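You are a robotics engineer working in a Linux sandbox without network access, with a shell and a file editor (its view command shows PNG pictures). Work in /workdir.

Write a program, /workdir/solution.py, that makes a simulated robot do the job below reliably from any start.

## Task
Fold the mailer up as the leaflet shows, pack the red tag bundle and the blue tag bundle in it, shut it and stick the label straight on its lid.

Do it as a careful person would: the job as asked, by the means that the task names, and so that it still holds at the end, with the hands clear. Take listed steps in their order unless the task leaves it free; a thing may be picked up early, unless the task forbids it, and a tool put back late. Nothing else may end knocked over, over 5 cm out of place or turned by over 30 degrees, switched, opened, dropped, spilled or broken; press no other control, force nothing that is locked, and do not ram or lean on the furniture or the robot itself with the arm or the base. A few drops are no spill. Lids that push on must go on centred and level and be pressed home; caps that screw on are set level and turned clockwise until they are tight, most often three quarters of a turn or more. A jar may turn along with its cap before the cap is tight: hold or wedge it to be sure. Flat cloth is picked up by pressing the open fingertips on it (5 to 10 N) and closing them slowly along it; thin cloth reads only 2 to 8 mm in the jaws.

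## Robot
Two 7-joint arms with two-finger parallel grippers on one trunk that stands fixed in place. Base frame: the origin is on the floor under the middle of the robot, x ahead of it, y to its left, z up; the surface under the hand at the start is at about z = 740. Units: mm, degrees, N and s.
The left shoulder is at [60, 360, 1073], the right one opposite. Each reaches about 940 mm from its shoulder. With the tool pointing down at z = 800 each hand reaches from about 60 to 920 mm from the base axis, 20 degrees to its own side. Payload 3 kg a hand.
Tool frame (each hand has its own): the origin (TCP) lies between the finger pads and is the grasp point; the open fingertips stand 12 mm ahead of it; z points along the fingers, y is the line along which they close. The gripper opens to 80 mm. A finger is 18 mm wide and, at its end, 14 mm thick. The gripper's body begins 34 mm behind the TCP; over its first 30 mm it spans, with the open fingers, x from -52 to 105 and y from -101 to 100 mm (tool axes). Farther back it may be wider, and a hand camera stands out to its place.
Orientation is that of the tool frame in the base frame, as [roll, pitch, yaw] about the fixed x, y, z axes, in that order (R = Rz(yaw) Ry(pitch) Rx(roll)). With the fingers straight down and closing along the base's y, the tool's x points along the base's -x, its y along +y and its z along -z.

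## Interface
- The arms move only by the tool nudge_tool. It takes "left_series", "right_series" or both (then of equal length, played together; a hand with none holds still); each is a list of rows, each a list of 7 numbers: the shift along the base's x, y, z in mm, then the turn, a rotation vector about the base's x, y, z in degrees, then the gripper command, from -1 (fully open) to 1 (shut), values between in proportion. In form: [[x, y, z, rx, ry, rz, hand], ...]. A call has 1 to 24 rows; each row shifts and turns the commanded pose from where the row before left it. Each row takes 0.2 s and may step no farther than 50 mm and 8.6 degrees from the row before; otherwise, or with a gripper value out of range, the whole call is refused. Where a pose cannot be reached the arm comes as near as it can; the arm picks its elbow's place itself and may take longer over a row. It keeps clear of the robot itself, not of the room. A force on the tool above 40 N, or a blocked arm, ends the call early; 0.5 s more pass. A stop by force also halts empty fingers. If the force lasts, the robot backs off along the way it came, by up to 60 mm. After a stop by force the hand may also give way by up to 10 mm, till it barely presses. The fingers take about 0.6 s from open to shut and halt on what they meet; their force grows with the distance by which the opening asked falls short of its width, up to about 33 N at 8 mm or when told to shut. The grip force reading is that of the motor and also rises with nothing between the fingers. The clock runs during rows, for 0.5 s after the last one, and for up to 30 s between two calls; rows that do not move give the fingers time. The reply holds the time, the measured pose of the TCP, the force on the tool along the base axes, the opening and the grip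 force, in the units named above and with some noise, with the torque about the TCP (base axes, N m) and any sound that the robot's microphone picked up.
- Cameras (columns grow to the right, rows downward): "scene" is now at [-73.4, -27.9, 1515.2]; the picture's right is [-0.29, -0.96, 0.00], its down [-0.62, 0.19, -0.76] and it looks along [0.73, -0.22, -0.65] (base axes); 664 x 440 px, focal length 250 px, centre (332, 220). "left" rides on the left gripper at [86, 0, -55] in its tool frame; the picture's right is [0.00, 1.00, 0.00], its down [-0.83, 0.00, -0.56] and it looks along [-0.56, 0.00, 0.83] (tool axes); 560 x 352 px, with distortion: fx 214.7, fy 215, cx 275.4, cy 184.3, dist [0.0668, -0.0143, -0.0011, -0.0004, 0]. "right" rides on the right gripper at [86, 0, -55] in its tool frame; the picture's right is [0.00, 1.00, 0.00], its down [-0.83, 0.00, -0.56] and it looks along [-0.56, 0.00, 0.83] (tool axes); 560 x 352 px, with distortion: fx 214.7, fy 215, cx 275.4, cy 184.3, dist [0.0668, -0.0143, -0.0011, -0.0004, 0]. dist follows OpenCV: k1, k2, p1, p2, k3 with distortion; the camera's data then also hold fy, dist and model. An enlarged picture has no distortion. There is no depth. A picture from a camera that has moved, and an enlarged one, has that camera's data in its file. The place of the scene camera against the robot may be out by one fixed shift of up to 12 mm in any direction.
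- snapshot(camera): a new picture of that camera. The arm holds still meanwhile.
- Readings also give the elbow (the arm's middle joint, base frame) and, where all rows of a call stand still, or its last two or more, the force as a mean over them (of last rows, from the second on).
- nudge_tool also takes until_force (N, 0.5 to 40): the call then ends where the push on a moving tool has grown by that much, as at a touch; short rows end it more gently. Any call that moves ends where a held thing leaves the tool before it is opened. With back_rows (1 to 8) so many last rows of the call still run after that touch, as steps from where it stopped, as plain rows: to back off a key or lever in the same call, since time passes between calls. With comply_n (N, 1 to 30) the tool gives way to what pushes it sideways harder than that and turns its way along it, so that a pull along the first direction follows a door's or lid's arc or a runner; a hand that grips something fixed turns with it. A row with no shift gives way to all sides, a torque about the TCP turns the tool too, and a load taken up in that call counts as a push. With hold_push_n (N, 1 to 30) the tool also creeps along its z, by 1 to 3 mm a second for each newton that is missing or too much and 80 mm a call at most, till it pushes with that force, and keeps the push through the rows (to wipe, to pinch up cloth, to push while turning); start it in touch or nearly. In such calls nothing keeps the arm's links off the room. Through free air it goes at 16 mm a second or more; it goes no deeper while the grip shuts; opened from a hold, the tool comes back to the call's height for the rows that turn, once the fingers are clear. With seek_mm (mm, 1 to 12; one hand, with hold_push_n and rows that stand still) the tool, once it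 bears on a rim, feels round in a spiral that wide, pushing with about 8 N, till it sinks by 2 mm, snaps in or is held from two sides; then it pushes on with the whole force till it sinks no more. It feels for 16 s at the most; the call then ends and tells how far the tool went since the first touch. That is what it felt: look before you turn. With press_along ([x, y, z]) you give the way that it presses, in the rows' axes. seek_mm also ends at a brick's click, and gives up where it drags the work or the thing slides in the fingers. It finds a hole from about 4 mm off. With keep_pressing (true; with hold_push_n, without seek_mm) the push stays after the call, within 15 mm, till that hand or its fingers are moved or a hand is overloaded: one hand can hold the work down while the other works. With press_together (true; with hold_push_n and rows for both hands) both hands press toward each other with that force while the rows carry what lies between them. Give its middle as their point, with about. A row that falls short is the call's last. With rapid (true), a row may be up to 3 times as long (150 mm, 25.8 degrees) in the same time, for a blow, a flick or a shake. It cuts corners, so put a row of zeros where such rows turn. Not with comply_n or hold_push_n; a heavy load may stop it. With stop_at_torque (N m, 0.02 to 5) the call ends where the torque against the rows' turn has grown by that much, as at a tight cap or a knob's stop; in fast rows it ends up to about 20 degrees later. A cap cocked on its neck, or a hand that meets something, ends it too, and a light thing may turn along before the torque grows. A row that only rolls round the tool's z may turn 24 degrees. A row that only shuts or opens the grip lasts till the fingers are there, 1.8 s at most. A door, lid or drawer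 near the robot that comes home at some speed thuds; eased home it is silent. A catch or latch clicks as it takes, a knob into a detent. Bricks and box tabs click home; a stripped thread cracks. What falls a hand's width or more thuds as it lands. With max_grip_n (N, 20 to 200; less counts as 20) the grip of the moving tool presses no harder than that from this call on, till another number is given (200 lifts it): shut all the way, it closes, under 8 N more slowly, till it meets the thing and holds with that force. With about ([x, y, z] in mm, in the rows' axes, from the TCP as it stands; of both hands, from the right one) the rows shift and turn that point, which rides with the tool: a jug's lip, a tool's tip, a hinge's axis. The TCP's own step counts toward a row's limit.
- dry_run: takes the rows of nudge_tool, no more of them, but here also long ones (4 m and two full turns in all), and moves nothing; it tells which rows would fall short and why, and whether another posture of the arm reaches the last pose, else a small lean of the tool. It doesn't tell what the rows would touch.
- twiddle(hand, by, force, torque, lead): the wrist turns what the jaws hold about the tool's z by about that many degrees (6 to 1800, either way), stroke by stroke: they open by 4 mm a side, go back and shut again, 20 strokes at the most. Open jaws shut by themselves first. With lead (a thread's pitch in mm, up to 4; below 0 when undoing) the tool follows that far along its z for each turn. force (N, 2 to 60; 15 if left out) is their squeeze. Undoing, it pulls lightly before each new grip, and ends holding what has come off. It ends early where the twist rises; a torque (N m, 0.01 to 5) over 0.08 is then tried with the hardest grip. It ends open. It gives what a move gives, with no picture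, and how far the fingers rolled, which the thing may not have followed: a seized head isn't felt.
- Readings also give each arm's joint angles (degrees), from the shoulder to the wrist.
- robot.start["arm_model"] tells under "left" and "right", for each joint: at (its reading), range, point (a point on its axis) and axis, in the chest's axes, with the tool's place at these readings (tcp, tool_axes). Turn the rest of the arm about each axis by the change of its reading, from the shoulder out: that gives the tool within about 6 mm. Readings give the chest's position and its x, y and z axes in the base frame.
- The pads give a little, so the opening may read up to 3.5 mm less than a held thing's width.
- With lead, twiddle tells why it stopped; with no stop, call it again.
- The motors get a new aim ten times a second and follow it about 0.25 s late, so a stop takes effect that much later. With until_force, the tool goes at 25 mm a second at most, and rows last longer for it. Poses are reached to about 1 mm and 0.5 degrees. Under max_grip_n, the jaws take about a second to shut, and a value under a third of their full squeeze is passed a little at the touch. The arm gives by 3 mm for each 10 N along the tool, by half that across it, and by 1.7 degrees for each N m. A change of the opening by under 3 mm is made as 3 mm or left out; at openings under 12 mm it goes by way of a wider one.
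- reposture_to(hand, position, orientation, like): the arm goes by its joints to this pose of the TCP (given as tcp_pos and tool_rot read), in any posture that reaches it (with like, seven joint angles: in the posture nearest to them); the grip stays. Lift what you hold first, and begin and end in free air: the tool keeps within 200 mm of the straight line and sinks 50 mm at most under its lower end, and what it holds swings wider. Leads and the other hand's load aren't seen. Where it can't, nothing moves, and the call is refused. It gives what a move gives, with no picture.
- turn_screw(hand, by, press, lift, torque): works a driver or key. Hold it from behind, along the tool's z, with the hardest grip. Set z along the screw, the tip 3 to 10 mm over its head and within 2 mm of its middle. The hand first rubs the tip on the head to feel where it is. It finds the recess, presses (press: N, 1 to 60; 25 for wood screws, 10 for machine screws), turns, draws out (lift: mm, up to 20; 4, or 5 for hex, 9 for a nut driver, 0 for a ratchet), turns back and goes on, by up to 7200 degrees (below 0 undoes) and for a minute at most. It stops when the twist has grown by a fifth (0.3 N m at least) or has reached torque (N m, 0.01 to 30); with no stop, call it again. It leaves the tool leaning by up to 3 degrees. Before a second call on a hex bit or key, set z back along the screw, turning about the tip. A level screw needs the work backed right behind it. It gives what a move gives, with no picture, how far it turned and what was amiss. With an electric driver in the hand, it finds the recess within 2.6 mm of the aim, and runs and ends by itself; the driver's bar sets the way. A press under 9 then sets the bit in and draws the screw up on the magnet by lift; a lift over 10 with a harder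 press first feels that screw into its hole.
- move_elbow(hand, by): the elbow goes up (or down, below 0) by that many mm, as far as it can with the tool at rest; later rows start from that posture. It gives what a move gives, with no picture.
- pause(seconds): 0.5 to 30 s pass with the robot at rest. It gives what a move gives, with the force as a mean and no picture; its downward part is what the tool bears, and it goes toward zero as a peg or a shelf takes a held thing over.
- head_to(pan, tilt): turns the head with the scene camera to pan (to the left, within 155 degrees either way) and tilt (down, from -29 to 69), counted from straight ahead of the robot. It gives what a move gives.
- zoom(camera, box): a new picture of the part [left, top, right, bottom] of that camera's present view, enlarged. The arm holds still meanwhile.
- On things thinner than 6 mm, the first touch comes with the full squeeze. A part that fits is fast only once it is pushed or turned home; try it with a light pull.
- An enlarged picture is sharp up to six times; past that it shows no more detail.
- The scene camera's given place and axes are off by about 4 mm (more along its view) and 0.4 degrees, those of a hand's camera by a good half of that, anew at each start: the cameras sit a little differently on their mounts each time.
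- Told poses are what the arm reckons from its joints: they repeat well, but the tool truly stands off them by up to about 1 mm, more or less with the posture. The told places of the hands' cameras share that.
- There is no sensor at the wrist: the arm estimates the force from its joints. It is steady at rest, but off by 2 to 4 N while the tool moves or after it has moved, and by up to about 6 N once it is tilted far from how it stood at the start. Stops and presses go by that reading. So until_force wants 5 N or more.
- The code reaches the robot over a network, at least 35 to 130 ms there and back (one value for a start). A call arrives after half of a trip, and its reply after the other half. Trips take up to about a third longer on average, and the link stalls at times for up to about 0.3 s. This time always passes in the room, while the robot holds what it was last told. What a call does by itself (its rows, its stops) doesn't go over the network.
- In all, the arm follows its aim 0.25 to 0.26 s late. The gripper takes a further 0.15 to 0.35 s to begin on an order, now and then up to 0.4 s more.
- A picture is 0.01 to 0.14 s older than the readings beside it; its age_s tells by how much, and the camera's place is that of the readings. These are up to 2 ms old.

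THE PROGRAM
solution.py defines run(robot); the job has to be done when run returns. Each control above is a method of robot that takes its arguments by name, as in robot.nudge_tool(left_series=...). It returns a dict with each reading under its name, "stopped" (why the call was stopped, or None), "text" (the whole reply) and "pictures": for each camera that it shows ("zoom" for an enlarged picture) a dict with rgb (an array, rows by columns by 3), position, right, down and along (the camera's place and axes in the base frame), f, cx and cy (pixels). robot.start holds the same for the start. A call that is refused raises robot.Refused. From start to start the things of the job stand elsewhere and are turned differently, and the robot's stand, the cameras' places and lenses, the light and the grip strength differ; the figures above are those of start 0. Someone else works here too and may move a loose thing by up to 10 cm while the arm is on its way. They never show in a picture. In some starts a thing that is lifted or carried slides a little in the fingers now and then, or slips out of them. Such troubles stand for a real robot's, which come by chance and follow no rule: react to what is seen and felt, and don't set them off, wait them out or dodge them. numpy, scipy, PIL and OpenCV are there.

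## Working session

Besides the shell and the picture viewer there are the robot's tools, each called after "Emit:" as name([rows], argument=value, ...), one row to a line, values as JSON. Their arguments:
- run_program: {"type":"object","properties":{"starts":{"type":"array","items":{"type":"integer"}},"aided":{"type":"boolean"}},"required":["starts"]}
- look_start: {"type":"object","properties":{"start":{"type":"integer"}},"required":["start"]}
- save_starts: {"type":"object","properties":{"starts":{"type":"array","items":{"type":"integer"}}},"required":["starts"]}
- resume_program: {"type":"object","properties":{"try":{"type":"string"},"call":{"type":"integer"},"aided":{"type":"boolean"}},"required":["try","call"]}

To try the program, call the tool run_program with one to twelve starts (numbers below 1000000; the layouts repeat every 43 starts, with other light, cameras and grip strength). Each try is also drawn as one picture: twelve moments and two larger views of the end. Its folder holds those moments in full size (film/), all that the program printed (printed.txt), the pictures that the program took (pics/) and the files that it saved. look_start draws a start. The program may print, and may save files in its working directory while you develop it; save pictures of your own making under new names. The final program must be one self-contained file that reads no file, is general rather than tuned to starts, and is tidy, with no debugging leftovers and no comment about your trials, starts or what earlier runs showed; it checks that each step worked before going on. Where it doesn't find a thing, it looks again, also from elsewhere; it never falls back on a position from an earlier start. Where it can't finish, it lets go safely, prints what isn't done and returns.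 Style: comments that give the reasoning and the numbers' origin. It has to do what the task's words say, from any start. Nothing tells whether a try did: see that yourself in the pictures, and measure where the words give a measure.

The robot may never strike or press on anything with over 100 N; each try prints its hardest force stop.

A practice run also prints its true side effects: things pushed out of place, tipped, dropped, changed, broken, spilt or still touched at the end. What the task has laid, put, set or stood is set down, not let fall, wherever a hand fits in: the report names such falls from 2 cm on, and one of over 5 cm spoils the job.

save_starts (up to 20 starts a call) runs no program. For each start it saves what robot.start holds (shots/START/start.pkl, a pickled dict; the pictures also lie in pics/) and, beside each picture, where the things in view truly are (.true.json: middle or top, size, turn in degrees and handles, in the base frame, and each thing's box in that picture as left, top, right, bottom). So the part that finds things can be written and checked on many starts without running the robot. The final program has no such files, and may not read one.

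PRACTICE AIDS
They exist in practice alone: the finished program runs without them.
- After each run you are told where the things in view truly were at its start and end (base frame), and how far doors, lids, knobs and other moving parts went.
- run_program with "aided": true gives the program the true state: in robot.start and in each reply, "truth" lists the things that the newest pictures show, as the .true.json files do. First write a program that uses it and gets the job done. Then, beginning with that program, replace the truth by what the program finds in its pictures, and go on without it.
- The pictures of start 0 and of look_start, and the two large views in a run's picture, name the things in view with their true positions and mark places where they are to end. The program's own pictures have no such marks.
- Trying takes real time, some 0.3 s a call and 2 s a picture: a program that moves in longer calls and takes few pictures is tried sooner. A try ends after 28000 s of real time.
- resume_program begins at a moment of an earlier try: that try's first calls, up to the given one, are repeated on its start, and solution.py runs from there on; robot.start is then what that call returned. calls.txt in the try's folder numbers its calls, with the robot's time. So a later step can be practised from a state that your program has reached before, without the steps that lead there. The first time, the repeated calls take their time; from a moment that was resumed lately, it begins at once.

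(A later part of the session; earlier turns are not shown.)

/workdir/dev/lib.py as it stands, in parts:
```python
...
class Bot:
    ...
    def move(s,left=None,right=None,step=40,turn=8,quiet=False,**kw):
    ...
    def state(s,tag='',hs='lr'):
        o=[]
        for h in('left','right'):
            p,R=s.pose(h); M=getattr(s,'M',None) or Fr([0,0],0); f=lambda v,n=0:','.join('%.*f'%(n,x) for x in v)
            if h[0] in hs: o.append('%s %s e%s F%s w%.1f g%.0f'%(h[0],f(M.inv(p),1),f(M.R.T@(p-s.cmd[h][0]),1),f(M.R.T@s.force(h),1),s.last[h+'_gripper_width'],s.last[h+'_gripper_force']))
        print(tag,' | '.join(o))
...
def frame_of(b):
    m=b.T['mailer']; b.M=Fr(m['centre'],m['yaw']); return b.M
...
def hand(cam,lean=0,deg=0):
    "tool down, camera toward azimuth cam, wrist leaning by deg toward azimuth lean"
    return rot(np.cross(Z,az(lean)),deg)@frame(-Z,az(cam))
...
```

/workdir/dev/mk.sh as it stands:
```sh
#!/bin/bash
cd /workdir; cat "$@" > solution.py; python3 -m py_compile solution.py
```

Emit:
run_program(starts=[9], aided=true)

```text
start 9: the program ran to its end; ended at 140 s after 96 calls; force stops 0; side effects: none; picture: runs/042_start9/film.png
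truly, at the start (base frame, mm): mailer middle [561.0, -145.0, 741.0], turned -88.0 degrees; red tag bundle middle [630.0, 182.0, 748.0], turned -117.0 degrees; mailer inside top [565.0, -145.0, 743.0], turned -88.0 degrees; blue tag bundle middle [755.0, 134.0, 748.0], turned -159.0 degrees; label middle [728.0, -439.0, 815.0], turned -119.0 degrees; mailer right back ear middle [646.0, -251.0, 741.0], turned to 0.0 degrees (shut 90.0, open 0.0); mailer right wall top middle [566.0, -294.0, 741.0], turned to 0.0 degrees (shut 90.0, open 0.0); mailer right inner wall middle [567.0, -326.0, 741.0], turned to 0.0 degrees (shut 90.0, open 0.0); mailer right outer wall middle [565.0, -262.0, 741.0], turned to -0.0 degrees (shut 90.0, open 0.0); mailer right lid wing middle [728.0, -238.0, 741.0], turned to 0.0 degrees (shut 90.0, open 0.0); mailer right front ear middle [483.0, -257.0, 741.0], turned to -0.0 degrees (shut 90.0, open 0.0); mailer back wall middle [644.0, -143.0, 741.0], turned to -0.0 degrees (shut 90.0, open 0.0); label feeder middle [764.0, -458.0, 777.0], turned -119.0 degrees; mailer lid middle [724.0, -140.0, 741.0], turned to -0.0 degrees (shut 90.0, open 0.0); mailer left inner wall middle [555.0, 35.0, 741.0], turned to 0.0 degrees (shut 90.0, open 0.0); mailer front wall middle [479.0, -148.0, 741.0], turned to 0.0 degrees (shut 90.0, open 0.0)
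truly, at the end (base frame, mm): mailer middle [566.0, -167.0, 742.0], turned -52.0 degrees; red tag bundle middle [630.0, 182.0, 748.0], turned -117.0 degrees; mailer inside top [570.0, -164.0, 743.0], turned -52.0 degrees; blue tag bundle middle [755.0, 134.0, 748.0], turned -159.0 degrees; label middle [728.0, -439.0, 815.0], turned -119.0 degrees; mailer left lid wing middle [636.0, 11.0, 742.0], turned to 0.0 degrees (shut 90.0, open 0.0); mailer right front ear middle [569.0, -302.0, 742.0], turned to 0.0 degrees (shut 90.0, open 0.0); mailer right inner wall middle [677.0, -309.0, 742.0], turned to 0.0 degrees (shut 90.0, open 0.0); mailer right wall top middle [658.0, -285.0, 742.0], turned to 0.0 degrees (shut 90.0, open 0.0); mailer right outer wall middle [638.0, -259.0, 742.0], turned to 0.0 degrees (shut 90.0, open 0.0); mailer left back ear middle [564.0, -31.0, 742.0], turned to 0.0 degrees (shut 90.0, open 0.0); mailer tuck flap middle [756.0, -19.0, 742.0], turned to 0.0 degrees (shut 90.0, open 0.0); mailer lid middle [695.0, -67.0, 742.0], turned to 0.0 degrees (shut 90.0, open 0.0); mailer front wall middle [501.0, -217.0, 742.0], turned to 0.0 degrees (shut 90.0, open 0.0); label feeder middle [764.0, -458.0, 777.0], turned -119.0 degrees; mailer back wall middle [632.0, -116.0, 742.0], turned to -0.0 degrees (shut 90.0, open 0.0)
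truly, parts that move: mailer right back ear turns from 90 (shut) to 0 (open) degrees: 0 at the start, 0 to 0 on the way, 0 at the end; mailer right wall top turns from 90 (shut) to 0 (open) degrees: 0 at the start, 0 to 0 on the way, 0 at the end; mailer right inner wall turns from 90 (shut) to 0 (open) degrees: 0 at the start, 0 to 0 on the way, 0 at the end; mailer right outer wall turns from 90 (shut) to 0 (open) degrees: -0 at the start, -0 to -0 on the way, 0 at the end; mailer right lid wing turns from 90 (shut) to 0 (open) degrees: 0 at the start, 0 to 0 on the way, 0 at the end; mailer right front ear turns from 90 (shut) to 0 (open) degrees: -0 at the start, -0 to -0 on the way, 0 at the end; mailer back wall turns from 90 (shut) to 0 (open) degrees: -0 at the start, -0 to -0 on the way, -0 at the end; mailer lid turns from 90 (shut) to 0 (open) degrees: -0 at the start, -0 to -0 on the way, 0 at the end
,0.5,3.0 F1.6,-0.2,5.5 w0.0 g30
end l -75.6,112.6,16.9 e-0.4,-0.5,2.6 F0.0,1.4,1.5 w0.0 g29 | r 63.0,-45.5,17.5 e0.5,-0.1,3.2 F-1.2,-3.1,5.8 w0.0 g29
drag  @572,-147,742 y-30 t0
down l -44.4,135.2,16.8 e-0.1,0.0,2.5 F1.3,-0.5,0.9 w0.0 g29 | r 44.8,-55.3,17.3 e0.5,-0.1,3.0 F-0.4,0.9,2.6 w0.0 g30
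end l -67.5,122.3,16.8 e-0.1,0.5,2.5 F-2.4,2.7,2.0 w0.0 g30 | r 52.8,-50.6,17.4 e-0.3,-0.4,3.1 F-1.7,-0.8,4.9 w0.0 g29
drag  @571,-148,742 y-27 t0
down l -42.5,136.7,17.2 e-0.6,0.4,2.9 F0.3,1.4,1.8 w0.0 g29 | r 42.2,-56.3,17.5 e0.4,0.0,3.2 F0.9,-1.0,3.5 w0.0 g29
end l -58.2,127.8,17.2 e-0.0,-0.1,2.9 F-0.8,1.8,1.9 w0.0 g29 | r 48.2,-53.0,17.6 e-0.2,0.0,3.3 F-1.1,-1.7,4.0 w0.0 g29
drag  @574,-148,742 y-26 t0
down l -41.4,136.9,17.3 e-0.4,0.3,3.0 F-0.6,0.6,0.7 w0.0 g29 | r 41.2,-56.7,17.4 e0.2,-0.0,3.1 F-0.1,0.9,2.8 w0.0 g29
end l -58.4,128.4,17.8 e-0.6,0.3,3.5 F-0.5,-0.3,-0.4 w0.0 g30 | r 43.8,-55.5,17.5 e-0.2,0.1,3.2 F-0.0,0.8,2.2 w0.0 g29
drag  @574,-148,742 y-26 t0
down l -87.2,98.7,16.8 e-0.1,-0.0,4.0 F-0.1,0.9,0.7 w0.0 g29 | r 86.6,-18.4,17.5 e-0.4,0.3,4.7 F-0.3,0.4,3.6 w0.0 g29
end l 38.9,120.2,16.8 e-1.0,0.3,4.0 F-3.5,2.6,4.3 w0.0 g29 | r 25.0,-89.3,17.5 e-0.3,0.2,4.7 F3.6,-1.2,5.1 w0.0 g29
drag  @589,-165,742 y-46 t0
down l -97.2,81.1,17.0 e-0.6,0.1,4.2 F-1.1,-0.3,2.0 w0.0 g29 | r 96.4,-0.1,17.4 e-0.3,0.9,4.6 F1.3,0.6,3.5 w0.0 g29
end l -42.2,120.7,17.0 e-0.6,-0.9,4.2 F-0.5,0.8,1.8 w0.0 g30 | r 47.2,-68.6,17.4 e0.0,0.1,4.6 F1.3,0.5,3.9 w0.0 g30
drag  @567,-167,742 y-52 t0
down l -98.9,75.2,17.4 e-0.2,-0.7,4.6 F-0.6,1.1,0.9 w0.0 g29 | r 98.3,4.5,17.9 e-0.3,0.4,5.1 F0.0,-1.3,1.6 w0.0 g29
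end l -47.6,131.6,17.2 e-0.8,-0.7,4.4 F-1.3,-0.7,0.0 w0.0 g30 | r 71.0,-41.3,17.8 e0.4,0.6,5.0 F1.9,1.9,0.4 w0.0 g29
drag  @566,-167,742 y-52 t0
down l -98.8,75.5,17.9 e-0.1,-0.4,5.1 F-0.1,0.4,0.9 w0.0 g28 | r 98.1,4.7,18.2 e-0.6,0.6,5.4 F1.1,1.3,2.1 w0.0 g29
end l -46.4,131.9,18.3 e-0.3,-1.1,5.5 F0.0,0.5,1.0 w0.0 g29 | r 71.7,-40.5,18.0 e0.4,0.6,5.2 F1.4,1.6,0.3 w0.0 g29
drag  @566,-167,742 y-52 t0
down l -99.1,76.0,18.6 e-0.4,0.1,5.8 F-0.8,-0.7,0.8 w0.0 g29 | r 98.4,5.4,18.6 e-0.3,1.3,5.8 F1.6,0.1,3.4 w0.0 g29
end l -46.7,132.4,18.7 e-0.5,-0.6,5.9 F0.7,1.5,2.0 w0.0 g29 | r 71.3,-40.0,19.4 e0.0,1.1,6.6 F0.9,1.2,0.4 w0.0 g29
drag  @566,-167,742 y-52 t0
down l -98.3,75.9,19.4 e0.4,0.0,6.6 F-1.1,-0.8,-0.1 w0.0 g29 | r 98.7,5.1,18.9 e0.0,1.0,6.1 F1.0,0.2,1.2 w0.0 g29
end l -46.4,133.1,19.0 e-0.3,0.1,6.2 F-1.7,0.2,-0.5 w0.0 g29 | r 71.4,-40.4,19.2 e0.1,0.7,6.4 F0.8,0.7,0.6 w0.0 g29
```

```bash
cd /workdir; head -12 runs/042_start9/printed.txt; cat > dev/e7.py <<'E'
def run(robot):
    b=Bot(robot); M=frame_of(b)
    RL,RR=hand(90,90,15),hand(270,270,15); c=M(0,40,0); d=105*Y
    def go(z,dx=0,n=1,**kw): 
        r=b.move(left=[(c+d+Z*z+X*dx,RL,0)]*n,right=[(c-d+Z*z-X*dx,RR,0)]*n,**kw); b.state('z%.0f'%z); return r
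    go(150)
    for k in range(2):
        go(21); r=go(13,n=2,step=3); 
        if k==0: print(r['text'])
        go(13); go(13,30,step=8); go(13,0,step=8); go(25,step=4); go(25,n=3); go(120); go(120,n=3)
E
dev/mk.sh dev/lib.py dev/e7.py
```

```text
drag  @561,-145,741 y-88 t0
down l -88.5,95.6,16.7 e0.5,0.0,2.4 F-1.9,-1.7,4.4 w0.0 g29 | r 89.4,-15.7,17.1 e0.4,-0.1,2.8 F1.0,-0.2,6.2 w0.0 g29
end l -125.4,-25.1,16.8 e-0.9,0.3,2.5 F-2.4,2.4,5.4 w0.0 g30 | r 61.8,73.7,17.3 e0.9,0.6,3.0 F4.2,-3.4,7.3 w0.0 g30
drag  @574,-137,742 y-48 t0
down l -58.5,126.9,16.9 e0.2,-0.1,2.6 F-2.1,-0.0,3.8 w0.0 g29 | r 58.9,-46.3,17.4 e0.1,0.8,3.1 F-0.8,-0.8,4.5 w0.0 g30
end l -104.5,74.2,16.7 e-0.0,1.2,2.4 F0.5,2.1,5.6 w0.0 g29 | r 81.0,-26.1,17.2 e0.1,-0.5,2.9 F-0.7,-2.1,6.0 w0.0 g29
drag  @570,-144,742 y-34 t0
down l -47.8,133.1,16.6 e-0.1,-0.4,2.3 F-1.2,-0.1,4.7 w0.0 g29 | r 47.8,-53.0,17.3 e0.2,0.5,3.0 F1.6,-0.2,5.5 w0.0 g30
end l -75.6,112.6,16.9 e-0.4,-0.5,2.6 F0.0,1.4,1.5 w0.0 g29 | r 63.0,-45.5,17.5 e0.5,-0.1,3.2 F-1.2,-3.1,5.8 w0.0 g29
drag  @572,-147,742 y-30 t0
down l -44.4,135.2,16.8 e-0.1,0.0,2.5 F1.3,-0.5,0.9 w0.0 g29 | r 44.8,-55.3,17.3 e0.5,-0.1,3.0 F-0.4,0.9,2.6 w0.0 g30
end l -67.5,122.3,16.8 e-0.1,0.5,2.5 F-2.4,2.7,2.0 w0.0 g30 | r 52.8,-50.6,17.4 e-0.3,-0.4,3.1 F-1.7,-0.8,4.9 w0.0 g29
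```

Emit:
run_program(starts=[9])

```text
start 9: the program crashed; ended at 0 s after 0 calls; force stops 0; side effects: none; picture: runs/043_start9/film.png
truly, at the start (base frame, mm): mailer middle [561.0, -145.0, 741.0], turned -88.0 degrees; red tag bundle middle [630.0, 182.0, 748.0], turned -117.0 degrees; mailer inside top [565.0, -145.0, 743.0], turned -88.0 degrees; blue tag bundle middle [755.0, 134.0, 748.0], turned -159.0 degrees; label middle [728.0, -439.0, 815.0], turned -119.0 degrees; mailer right back ear middle [646.0, -251.0, 741.0], turned to 0.0 degrees (shut 90.0, open 0.0); mailer right wall top middle [566.0, -294.0, 741.0], turned to 0.0 degrees (shut 90.0, open 0.0); mailer right inner wall middle [567.0, -326.0, 741.0], turned to 0.0 degrees (shut 90.0, open 0.0); mailer right outer wall middle [565.0, -262.0, 741.0], turned to -0.0 degrees (shut 90.0, open 0.0); mailer right lid wing middle [728.0, -238.0, 741.0], turned to 0.0 degrees (shut 90.0, open 0.0); mailer right front ear middle [483.0, -257.0, 741.0], turned to -0.0 degrees (shut 90.0, open 0.0); mailer back wall middle [644.0, -143.0, 741.0], turned to -0.0 degrees (shut 90.0, open 0.0); label feeder middle [764.0, -458.0, 777.0], turned -119.0 degrees; mailer lid middle [724.0, -140.0, 741.0], turned to -0.0 degrees (shut 90.0, open 0.0); mailer left inner wall middle [555.0, 35.0, 741.0], turned to 0.0 degrees (shut 90.0, open 0.0); mailer front wall middle [479.0, -148.0, 741.0], turned to 0.0 degrees (shut 90.0, open 0.0)
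truly, at the end (base frame, mm): mailer middle [561.0, -145.0, 741.0], turned -88.0 degrees; red tag bundle middle [630.0, 182.0, 748.0], turned -117.0 degrees; mailer inside top [565.0, -145.0, 743.0], turned -88.0 degrees; blue tag bundle middle [755.0, 134.0, 748.0], turned -159.0 degrees; label middle [728.0, -439.0, 815.0], turned -119.0 degrees; mailer right back ear middle [646.0, -251.0, 741.0], turned to 0.0 degrees (shut 90.0, open 0.0); mailer right wall top middle [566.0, -294.0, 741.0], turned to 0.0 degrees (shut 90.0, open 0.0); mailer right inner wall middle [567.0, -326.0, 741.0], turned to 0.0 degrees (shut 90.0, open 0.0); mailer right outer wall middle [565.0, -262.0, 741.0], turned to -0.0 degrees (shut 90.0, open 0.0); mailer right lid wing middle [728.0, -238.0, 741.0], turned to 0.0 degrees (shut 90.0, open 0.0); mailer right front ear middle [483.0, -257.0, 741.0], turned to -0.0 degrees (shut 90.0, open 0.0); mailer back wall middle [644.0, -143.0, 741.0], turned to -0.0 degrees (shut 90.0, open 0.0); label feeder middle [764.0, -458.0, 777.0], turned -119.0 degrees; mailer lid middle [724.0, -140.0, 741.0], turned to -0.0 degrees (shut 90.0, open 0.0); mailer left inner wall middle [555.0, 35.0, 741.0], turned to 0.0 degrees (shut 90.0, open 0.0); mailer front wall middle [479.0, -148.0, 741.0], turned to 0.0 degrees (shut 90.0, open 0.0)
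truly, parts that move: mailer right back ear turns from 90 (shut) to 0 (open) degrees: 0 at the start, 0 to 0 on the way, 0 at the end; mailer right wall top turns from 90 (shut) to 0 (open) degrees: 0 at the start, 0 to 0 on the way, 0 at the end; mailer right inner wall turns from 90 (shut) to 0 (open) degrees: 0 at the start, 0 to 0 on the way, 0 at the end; mailer right outer wall turns from 90 (shut) to 0 (open) degrees: -0 at the start, -0 to -0 on the way, -0 at the end; mailer right lid wing turns from 90 (shut) to 0 (open) degrees: 0 at the start, 0 to 0 on the way, 0 at the end; mailer right front ear turns from 90 (shut) to 0 (open) degrees: -0 at the start, -0 to -0 on the way, -0 at the end; mailer back wall turns from 90 (shut) to 0 (open) degrees: -0 at the start, -0 to -0 on the way, -0 at the end; mailer lid turns from 90 (shut) to 0 (open) degrees: -0 at the start, -0 to -0 on the way, -0 at the end
Traceback (most recent call last):
  File "solution.py", line 114, in run
    b=Bot(robot); M=frame_of(b)
                    ~~~~~~~~^^^
  File "solution.py", line 102, in frame_of
    m=b.T['mailer']; b.M=Fr(m['centre'],m['yaw']); return b.M
      ~~~^^^^^^^^^^
KeyError: 'mailer'
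```

Emit:
run_program(starts=[9], aided=true)

```text
start 9: the program ran to its end; ended at 27 s after 19 calls; force stops 0; side effects: none; picture: runs/044_start9/film.png
truly, at the start (base frame, mm): mailer middle [561.0, -145.0, 741.0], turned -88.0 degrees; red tag bundle middle [630.0, 182.0, 748.0], turned -117.0 degrees; mailer inside top [565.0, -145.0, 743.0], turned -88.0 degrees; blue tag bundle middle [755.0, 134.0, 748.0], turned -159.0 degrees; label middle [728.0, -439.0, 815.0], turned -119.0 degrees; mailer right back ear middle [646.0, -251.0, 741.0], turned to 0.0 degrees (shut 90.0, open 0.0); mailer right wall top middle [566.0, -294.0, 741.0], turned to 0.0 degrees (shut 90.0, open 0.0); mailer right inner wall middle [567.0, -326.0, 741.0], turned to 0.0 degrees (shut 90.0, open 0.0); mailer right outer wall middle [565.0, -262.0, 741.0], turned to -0.0 degrees (shut 90.0, open 0.0); mailer right lid wing middle [728.0, -238.0, 741.0], turned to 0.0 degrees (shut 90.0, open 0.0); mailer right front ear middle [483.0, -257.0, 741.0], turned to -0.0 degrees (shut 90.0, open 0.0); mailer back wall middle [644.0, -143.0, 741.0], turned to -0.0 degrees (shut 90.0, open 0.0); label feeder middle [764.0, -458.0, 777.0], turned -119.0 degrees; mailer lid middle [724.0, -140.0, 741.0], turned to -0.0 degrees (shut 90.0, open 0.0); mailer left inner wall middle [555.0, 35.0, 741.0], turned to 0.0 degrees (shut 90.0, open 0.0); mailer front wall middle [479.0, -148.0, 741.0], turned to 0.0 degrees (shut 90.0, open 0.0)
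truly, at the end (base frame, mm): mailer middle [547.0, -149.0, 742.0], turned -86.0 degrees; red tag bundle middle [630.0, 182.0, 748.0], turned -117.0 degrees; mailer inside top [551.0, -149.0, 743.0], turned -86.0 degrees; blue tag bundle middle [755.0, 134.0, 748.0], turned -159.0 degrees; label middle [728.0, -439.0, 815.0], turned -119.0 degrees; mailer left back ear middle [620.0, -35.0, 742.0], turned to 0.0 degrees (shut 90.0, open 0.0); mailer right back ear middle [636.0, -251.0, 742.0], turned to 0.0 degrees (shut 90.0, open 0.0); mailer right outer wall middle [555.0, -266.0, 741.0], turned to -0.0 degrees (shut 90.0, open 0.0); mailer left outer wall middle [539.0, -32.0, 742.0], turned to 0.0 degrees (shut 90.0, open 0.0); mailer right wall top middle [558.0, -297.0, 742.0], turned to 0.1 degrees (shut 90.0, open 0.0); mailer left wall top middle [536.0, -1.0, 742.0], turned to 0.1 degrees (shut 90.0, open 0.0); mailer right inner wall middle [560.0, -329.0, 742.0], turned to 0.0 degrees (shut 90.0, open 0.0); mailer left inner wall middle [534.0, 31.0, 742.0], turned to -0.0 degrees (shut 90.0, open 0.0); mailer left lid wing middle [704.0, -40.0, 742.0], turned to 0.0 degrees (shut 90.0, open 0.0); mailer back wall middle [630.0, -143.0, 741.0], turned to -0.0 degrees (shut 90.0, open 0.0); mailer right lid wing middle [718.0, -235.0, 742.0], turned to 0.0 degrees (shut 90.0, open 0.0)
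truly, parts that move: mailer right back ear turns from 90 (shut) to 0 (open) degrees: 0 at the start, 0 to 0 on the way, 0 at the end; mailer right wall top turns from 90 (shut) to 0 (open) degrees: 0 at the start, 0 to 0.1 on the way, 0.1 at the end; mailer right inner wall turns from 90 (shut) to 0 (open) degrees: 0 at the start, 0 to 0 on the way, 0 at the end; mailer right outer wall turns from 90 (shut) to 0 (open) degrees: -0 at the start, -0 to -0 on the way, -0 at the end; mailer right lid wing turns from 90 (shut) to 0 (open) degrees: 0 at the start, 0 to 0 on the way, 0 at the end; mailer right front ear turns from 90 (shut) to 0 (open) degrees: -0 at the start, -0 to -0 on the way, 0 at the end; mailer back wall turns from 90 (shut) to 0 (open) degrees: -0 at the start, -0 to -0 on the way, -0 at the end; mailer lid turns from 90 (shut) to 0 (open) degrees: -0 at the start, -0 to -0 on the way, -0 at the end
elbow: [328.9, 253.0, 1223.8]
right_tcp_pos: [601.4, -249.1, 757.3]
right_tool_rot: [-179.8, 14.8, -90.0]
right_wrist_force: [-2.6, -0.9, 10.4]
right_torque: [-0.09, 0.03, 0.08]
right_gripper_width: 0.0
right_gripper_force: 28.9
right_joint angles: [-5.4, 35.0, 15.0, 124.9, 18.2, 19.9, -100.2]
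right_elbow: [308.0, -362.0, 1286.0]
left joints allow a turn about the tool's z of: [180.0, -210.0]
right joints allow a turn about the tool's z of: [250.0, -160.0]
chest position: [-0.4, 0.0, 1073.1]
chest axes: [[1.0, 0.0, 0.0004], [0.0, 1.0, -0.0001], [-0.0004, 0.0001, 1.0]]
head pan, tilt: [-3.5, 46.7]
z13 l -105.2,43.3,16.7 e-0.2,-0.4,3.7 F-1.6,-0.3,6.8 w0.0 g30 | r 105.4,36.7,17.3 e0.5,0.4,4.3 F0.9,-2.6,10.5 w0.0 g29
z13 l -102.1,72.6,17.0 e1.8,-1.0,4.0 F2.6,-3.7,8.4 w0.0 g29 | r 103.4,9.0,17.3 e-0.5,2.6,4.3 F-2.0,4.6,7.4 w0.0 g29
z13 l -106.3,45.9,16.8 e-1.3,2.3,3.8 F-3.4,2.7,8.0 w0.0 g29 | r 105.7,36.5,17.3 e0.8,0.2,4.3 F1.4,-3.9,9.9 w0.0 g29
z25 l -105.7,43.3,25.5 e-0.7,-0.4,0.5 F-1.3,0.3,1.1 w0.0 g30 | r 104.3,36.4,25.5 e-0.6,0.0,0.5 F0.3,1.2,-0.4 w0.0 g29
z25 l -105.5,43.4,25.7 e-0.6,-0.3,0.7 F-1.0,0.2,1.4 w0.0 g29 | r 105.1,36.4,25.2 e0.2,0.0,0.2 F0.5,1.0,-0.5 w0.0 g28
z120 l -105.0,43.2,120.6 e-0.0,-0.5,0.6 F-0.1,0.6,0.2 w0.0 g29 | r 104.9,36.4,120.6 e-0.0,0.0,0.6 F0.4,0.8,0.6 w0.0 g29
z120 l -105.0,43.4,120.3 e-0.1,-0.3,0.3 F0.6,0.3,1.0 w0.0 g29 | r 104.9,36.6,120.2 e0.0,0.2,0.2 F0.3,1.0,0.7 w0.0 g29
z21 l -105.3,43.5,21.4 e-0.4,-0.2,0.4 F-2.3,0.3,-1.0 w0.0 g29 | r 105.1,37.1,21.3 e0.1,0.7,0.3 F1.0,1.2,0.9 w0.0 g29
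z13 l -105.6,43.5,16.8 e-0.7,-0.2,3.8 F-3.0,-2.8,7.3 w0.0 g29 | r 105.1,37.1,17.1 e0.1,0.7,4.1 F-0.2,-2.2,10.1 w0.0 g30
z13 l -105.6,43.5,16.8 e-0.7,-0.2,3.8 F-3.1,-3.1,7.3 w0.0 g29 | r 105.1,37.1,17.1 e0.1,0.7,4.1 F-0.1,-2.2,10.0 w0.0 g28
z13 l -102.4,72.5,16.6 e1.5,-1.1,3.6 F-0.5,-4.0,8.0 w0.0 g29 | r 103.6,9.2,17.3 e-0.3,2.8,4.3 F-2.4,5.4,8.2 w0.0 g29
z13 l -106.1,46.1,16.8 e-1.1,2.5,3.8 F-1.3,4.4,7.8 w0.0 g29 | r 105.7,36.6,17.2 e0.8,0.3,4.2 F2.9,-4.2,11.0 w0.0 g29
z25 l -105.1,43.4,24.5 e-0.2,-0.3,-0.5 F0.0,0.5,0.3 w0.0 g30 | r 104.9,36.5,25.5 e0.0,0.1,0.5 F-0.4,0.4,-0.1 w0.0 g29
z25 l -105.0,43.5,24.9 e-0.1,-0.2,-0.1 F-0.2,0.4,0.3 w0.0 g29 | r 105.0,36.4,25.3 e0.1,0.0,0.3 F-0.5,0.4,-0.1 w0.0 g29
z120 l -105.1,42.7,120.5 e-0.1,-1.0,0.5 F-1.5,-1.3,0.1 w0.0 g30 | r 104.9,37.1,121.0 e-0.1,0.7,1.0 F-1.3,0.5,2.1 w0.0 g29
z120 l -105.3,42.9,120.2 e-0.3,-0.8,0.2 F-1.8,-0.7,-0.6 w0.0 g29 | r 105.0,37.2,120.5 e0.0,0.8,0.5 F-1.0,0.1,1.8 w0.0 g29
```

```bash
cd /workdir; ls; ls dev; cat dev/lib.py; cat dev/s1.py; cat dev/s2.py; cat dev/mk.sh; cat dev/mont.py; cat dev/util.py
```

```text
__pycache__
dev
pics
runs
shots
solution.py
start0
t.png
t0.png
t1.png
t2.png
tab.py
a1.py
a2.py
e1.py
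e2.py
e3.py
e4.py
e5.py
e6.py
e7.py
geo.py
lib.py
mk.sh
mont.py
s1.py
s2.py
util.py
import numpy as np, cv2, pickle, math
from PIL import Image
from scipy.spatial.transform import Rotation as Rot
np.set_printoptions(precision=1,suppress=True,linewidth=160)
def rot(axis,deg):
    a=np.asarray(axis,float); return Rot.from_rotvec(a/np.linalg.norm(a)*np.radians(deg)).as_matrix()
X,Y,Z=np.eye(3)
def frame(z,x):
    z=np.asarray(z,float); z=z/np.linalg.norm(z); x=np.asarray(x,float); x=x-z*(x@z); x/=np.linalg.norm(x)
    return np.column_stack([x,np.cross(z,x),z])
DOWN=frame(-Z,-X)
def gcmd(w): return float(np.clip(1-w/40,-1,1))
class Abort(SystemExit): pass
class Bot:
    def __init__(s,robot):
        s.r=robot; s.last=robot.start; s.T={}; s.n=0
        s.cmd={h:s.pose(h) for h in('left','right')}
        s.w={h:(0 if s.last[h+'_gripper_width']<8 else s.last[h+'_gripper_width']) for h in('left','right')}
        s.note(robot.start)
    def note(s,r):
        if 'left_tcp_pos' in r: s.last=r
        for x in r.get('truth',[]): s.T[x['name']]=x
        return r
    def pose(s,h):
        return np.array(s.last[h+'_tcp_pos'],float),Rot.from_euler('xyz',s.last[h+'_tool_rot'],degrees=True).as_matrix()
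    def force(s,h): return np.array(s.last[h+'_wrist_force'])
    def rows(s,ways,step=40,turn=8):
        hs=list(ways); cur={h:(*s.cmd[h],s.w[h]) for h in hs}; out={h:[] for h in hs}
        for k in range(max(len(v) for v in ways.values())):
            d={}; n=1
            for h in hs:
                t=ways[h][min(k,len(ways[h])-1)]
                p=cur[h][0] if t[0] is None else np.array(t[0],float); R=cur[h][1] if len(t)<2 or t[1] is None else t[1]; w=cur[h][2] if len(t)<3 or t[2] is None else t[2]
                dp=p-cur[h][0]; dr=np.degrees(Rot.from_matrix(R@cur[h][1].T).as_rotvec())
                n=max(n,math.ceil(np.linalg.norm(dp)/step-1e-6),math.ceil(np.linalg.norm(dr)/turn-1e-6)); d[h]=(dp,dr,w); cur[h]=(p,R,w)
            for h in hs: out[h]+=[[*map(float,d[h][0]/n),*map(float,d[h][1]/n),gcmd(d[h][2])]]*n
        return out,cur
    def move(s,left=None,right=None,step=40,turn=8,quiet=False,**kw):
        ways={h:(v if isinstance(v,list) else [v]) for h,v in(('left',left),('right',right)) if v is not None}
        out,cur=s.rows(ways,step,turn); n=len(next(iter(out.values())))
        for i in range(0,n,24):
            r=s.note(s.r.nudge_tool(**{h+'_series':v[i:i+24] for h,v in out.items()},**kw))
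            odd=[l for l in r['text'].split('\n') if not any(l.startswith(a) for a in('time_s','stops so far','left_','right_','chest','head','left joints','right joints'))]
            if odd and not quiet: print('   !',[o[:110 if 'as was asked' in o else 500] for o in odd])
            bad=r['stopped'] or 'out of reach' in r['text']
            if bad: break
        for h in ways:
            s.w[h]=cur[h][2]; s.cmd[h]=cur[h][:2] if not bad else s.pose(h)
        if r['stopped']: s.cmd={h:s.pose(h) for h in s.cmd}
        if bad and 'until_force' not in kw and 'stop_at_torque' not in kw: s.state('ABORT'); raise Abort
        return r
    def state(s,tag='',hs='lr'):
        o=[]
        for h in('left','right'):
            p,R=s.pose(h); M=getattr(s,'M',None) or Fr([0,0],0); f=lambda v,n=0:','.join('%.*f'%(n,x) for x in v)
            if h[0] in hs: o.append('%s %s e%s F%s w%.1f g%.0f'%(h[0],f(M.inv(p),1),f(M.R.T@(p-s.cmd[h][0]),1),f(M.R.T@s.force(h),1),s.last[h+'_gripper_width'],s.last[h+'_gripper_force']))
        print(tag,' | '.join(o))
    def pic(s,name,cam='scene',box=None):
        r=s.r.zoom(camera=cam,box=[int(v) for v in box]) if box is not None else s.r.snapshot(camera=cam)
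        s.note(r); s.fresh=r.get('truth',[]); p=r['pictures']['zoom' if box is not None else cam]
        if name:
            Image.fromarray(p['rgb']).save('p_'+name+'.png'); pickle.dump(p,open('p_'+name+'.pkl','wb'))
        return p
class Fr:
    def __init__(s,c,yaw): s.c=np.array([c[0],c[1],740.]); s.R=rot(Z,yaw); s.yaw=yaw
    def __call__(s,x,y,z): return s.c+s.R@np.array([x,y,z],float)
    def d(s,x,y,z=0): return s.R@np.array([x,y,z],float)
    def inv(s,p): return s.R.T@(np.asarray(p)-s.c)
def short(n): return ''.join(w[0] for w in n.split()[1:]).upper()
def angles(b,tag='',cam='scene',name=None,box=None):
    b.pic(name,cam,box)
    m=[x for x in b.fresh if x['name']=='mailer']
    print(tag,' '.join('%s=%.*f'%(short(x['name']),abs(x['now'])<10,x['now']) for x in sorted(b.fresh,key=lambda x:x['name']) if abs(x.get('now',0))>.6),m and '@%.0f,%.0f,%.0f y%.0f t%.0f'%(*m[0]['centre'],m[0]['yaw'],m[0]['tilt']))
def proj(p,Xw):
    d=np.asarray(Xw,float)-p['position']; z=d@p['along']
    return np.stack([p['cx']+p['f']*(d@p['right'])/z,p['cy']+p['f']*(d@p['down'])/z],-1)
def view(b,name,c,r=220):
    p=b.r.start['pictures']['scene'] if 'scene' in b.r.start.get('pictures',{}) else None
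    if p is None:
        if not hasattr(b,'sc'): b.sc=b.pic(None)
        p=b.sc
    u=proj(p,c); k=r*p['f']/np.linalg.norm(c-p['position'])
    angles(b,name,'scene',name,[u[0]-k,u[1]-k*.66,u[0]+k,u[1]+k*.66])
def tool(M,cam,lean=(1,0),deg=0):
    "tool down, camera toward cam (mailer axes), wrist leaning toward lean by deg"
    R=frame(-Z,M.d(*cam))
    return rot(np.cross(Z,M.d(*lean)),deg)@R
TIP=12.4
def cs(a): return np.array([np.cos(np.radians(a)),np.sin(np.radians(a))])
def lin(a,b,step): return np.linspace(a,b,max(1,math.ceil(abs(b-a)/step-1e-6))+1)[1:]
class Flap:
    "crease point c on the table, inward direction u, camera along cam; roll rho>0 leans the wrist inward"
    def __init__(s,c,u,cam): s.c=np.array(c,float); s.u=u; s.cam=cam; s.ax=np.cross(Z,u)
    def R(s,rho,pitch=0): return rot(s.ax,rho)@rot(np.cross(Z,s.cam),pitch)@frame(-Z,s.cam)
    def pose(s,u,h,rho,w,e=0,t=0,pitch=0):
        "the tool point (e along the closing line inward, t toward the tip) lies at (u,h)"
        Q=rot(s.ax,rho)
        return (s.c+s.u*u+Z*h-Q@(s.u*e-Z*t),s.R(rho,pitch),w)
    def arc(s,r,th,rho,w,e=0,t=0,pitch=0):
        return s.pose(-r*cs(th)[0],1.25+r*cs(th)[1],rho,w,e,t,pitch)
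def frame_of(b):
    m=b.T['mailer']; b.M=Fr(m['centre'],m['yaw']); return b.M
def up(t,d): return (t[0]+Z*d,)+tuple(t[1:])
def wrap(a): return (a+180)%360-180
def az(a): return np.array([*cs(a),0])
def hand(cam,lean=0,deg=0):
    "tool down, camera toward azimuth cam, wrist leaning by deg toward azimuth lean"
    return rot(np.cross(Z,az(lean)),deg)@frame(-Z,az(cam))
def reach(h,p,R):
    "distance from the shoulder to the wrist (719 at full stretch)"
    d=np.asarray(p)-207*R[:,2]-np.array([60,360 if h=='left' else -360,1073]); a=d@R[:,2]
    return np.hypot(a,np.sqrt(d@d-a*a)-88)
def drag(b,goal,depth=2.5):
    RL,RR=hand(90,90,15),hand(270,270,15)
    for k in range(6):
        angles(b,'drag',name='d%d'%k); M=frame_of(b)
        turn=wrap(goal.yaw-M.yaw); c0=M(0,40,0)
        if abs(turn)<5 and np.linalg.norm(goal(0,40,0)-c0)<15: break
        da=np.clip(turn,-60,60); c1=goal(0,40,0); r=105
        def at(s,z):
            c=c0+(c1-c0)*s; d=r*az(90+da*(s-.5))
            return (c+d+Z*z,RL,0),(c-d+Z*z,RR,0)
        def go(l,**kw): b.move(left=[x[0] for x in l],right=[x[1] for x in l],**kw)
        go([at(0,150)]); go([at(0,21)]); go([at(0,16.8-depth)]*2,step=3); b.state('down')
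        n=max(np.linalg.norm(c1-c0)+abs(np.radians(da))*r,1)/8
        go([at(s,16.8-depth) for s in lin(0,1,1/n)]); b.state('end')
        go([at(1,25)],step=4); go([at(1,120)])
        b.move(left=(b.cmd['left'][0]+[0,120,30],),right=(b.cmd['right'][0]+[0,-120,30],))
def run(robot):
    b=Bot(robot); drag(b,Fr([570,-150],-20)); drag(b,Fr([570,-150],-88),4)
def back_wall(b):
    M=frame_of(b)
    F=Flap(M(0,54,0),M.d(0,-1),M.d(-1,0)); L=213; w=60
    hold=lambda z:(M(0,0,z),tool(M,(0,-1),(0,-1),20),80)
    hook=lambda th,rho,pre,s=.6:F.arc(L-pre,th,rho,w,-w/2,TIP-s)
    b.move(left=up(hook(0,-3,-7),150),right=hold(200))
    b.move(left=up(hook(0,-3,-7),10),right=hold(22))
    b.move(left=[up(hook(0,-3,-7),-1.5)]*3,right=[hold(15)]*3,step=3); b.state('down')
    b.move(left=[up(hook(0,-3,-2),-1)]+[up(hook(0,-3,p),-1) for p in (-1,0,1,2,2.5)],step=5); b.state('in')
    b.move(left=[hook(*a) for a in((.6,-7,3),(1.5,-13,3.5),(2.7,-20,4),(4,-26,4.5),(6,-31,5),(9,-36,5.5),(13,-41,6),(18,-46,6),(23,-50,6))]); b.state('23'); angles(b,'  ','left')
    b.move(left=[hook(th,-50,6,s) for th,s in((28,1),(33,4),(38,10),(40,18))]); b.state('40'); angles(b,'  ','left')
    pin=lambda th,w=0:F.arc(L-12,th,th-90,w)
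    b.move(left=[pin(48,w),pin(48),pin(48)]); b.state('pinch'); view(b,'a1',M(0,100,50))
    b.move(left=[pin(t) for t in lin(48,100,6)]); b.state('100'); view(b,'a2',M(0,100,50))
    p,R=b.cmd['right']
    b.move(right=[(p-R[:,2]*40,),(M(0,-250,150),),(np.array([500,-400,1000]),)])
    def over(th):
        k=min(th,100+(th-100)*.3); e=162*np.array([-cs(th)[0],cs(th)[1]])+39*np.array([-cs(k)[0],cs(k)[1]])
        return F.pose(e[0],e[1]+1.25,k-90,0)
    b.move(left=[over(t) for t in lin(100,152,4)]); b.state('152','l'); view(b,'a3',M(0,0,50))
    b.r.pause(seconds=4)
    b.move(left=[over(t) for t in lin(152,100,6)]+[pin(90)]); b.state('90','l'); view(b,'a4',M(0,0,50))
def run(robot):
    b=Bot(robot); back_wall(b)
    b.move(left=[(None,None,40)]*3); view(b,'a5',b.M(0,0,50))
#!/bin/bash
cd /workdir; cat "$@" > solution.py; python3 -m py_compile solution.py
import sys,glob,os
from PIL import Image,ImageDraw
# mont.py run cols scale names...
run=sorted(glob.glob(f'/workdir/runs/{sys.argv[1]}*'))[-1]; cols=int(sys.argv[2]); sc=float(sys.argv[3])
names=sys.argv[4:]
fs=[]
for n in names: fs+=sorted(glob.glob(f'{run}/p_{n}.png'))
ims=[Image.open(f) for f in fs]
w=int(max(i.width for i in ims)*sc); h=int(max(i.height for i in ims)*sc)
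W=Image.new('RGB',(w*cols,h*((len(ims)+cols-1)//cols)))
for k,(i,f) in enumerate(zip(ims,fs)):
    i=i.resize((int(i.width*sc),int(i.height*sc)),Image.LANCZOS); ImageDraw.Draw(i).text((4,2),os.path.basename(f)[2:-4],fill=(255,255,0)); W.paste(i,(w*(k%cols),h*(k//cols)))
W.save('/workdir/t.png')
import json,pickle,numpy as np,cv2
from PIL import Image
def truth(s):
    T={}
    for c in ['scene','right','left']:
        d=json.load(open(f'/workdir/shots/{s}/pics/000_{c}.true.json'))
        for k,v in d.items():
            if isinstance(v,list):
                for x in v: T[x['name']]=x
    return T
def start(s): return pickle.load(open(f'/workdir/shots/{s}/start.pkl','rb'))
def loadpic(path):
    d=json.load(open(path.replace('.png','.json')))
    for k in('position','right','down','along','dist'):
        if k in d: d[k]=np.array(d[k],float)
    d['rgb']=np.array(Image.open(path).convert('RGB')); return d
def project(p,X):
    d=np.asarray(X,float)-p['position']
    z=d@p['along']; zz=np.where(z>1,z,np.nan); x=d@p['right']/zz; y=d@p['down']/zz
    if p.get('dist') is not None:
        k1,k2,p1,p2,k3=p['dist']; r2=x*x+y*y; r2=np.where(r2<3.2,r2,np.nan); g=1+k1*r2+k2*r2*r2+k3*r2**3
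        x,y=x*g+2*p1*x*y+p2*(r2+2*x*x),y*g+p1*(r2+2*y*y)+2*p2*x*y
    return np.stack([p['cx']+p['f']*x,p['cy']+p.get('fy',p['f'])*y],-1)
def plane(p,o,u,v,w,h):
    J,I=np.meshgrid(np.arange(w),np.arange(h))
    X=np.array(o,float)+J[...,None]*np.array(u,float)+I[...,None]*np.array(v,float)
    uv=np.nan_to_num(project(p,X),nan=-10).astype(np.float32)
    return cv2.remap(p['rgb'],uv[...,0],uv[...,1],cv2.INTER_LINEAR)
```

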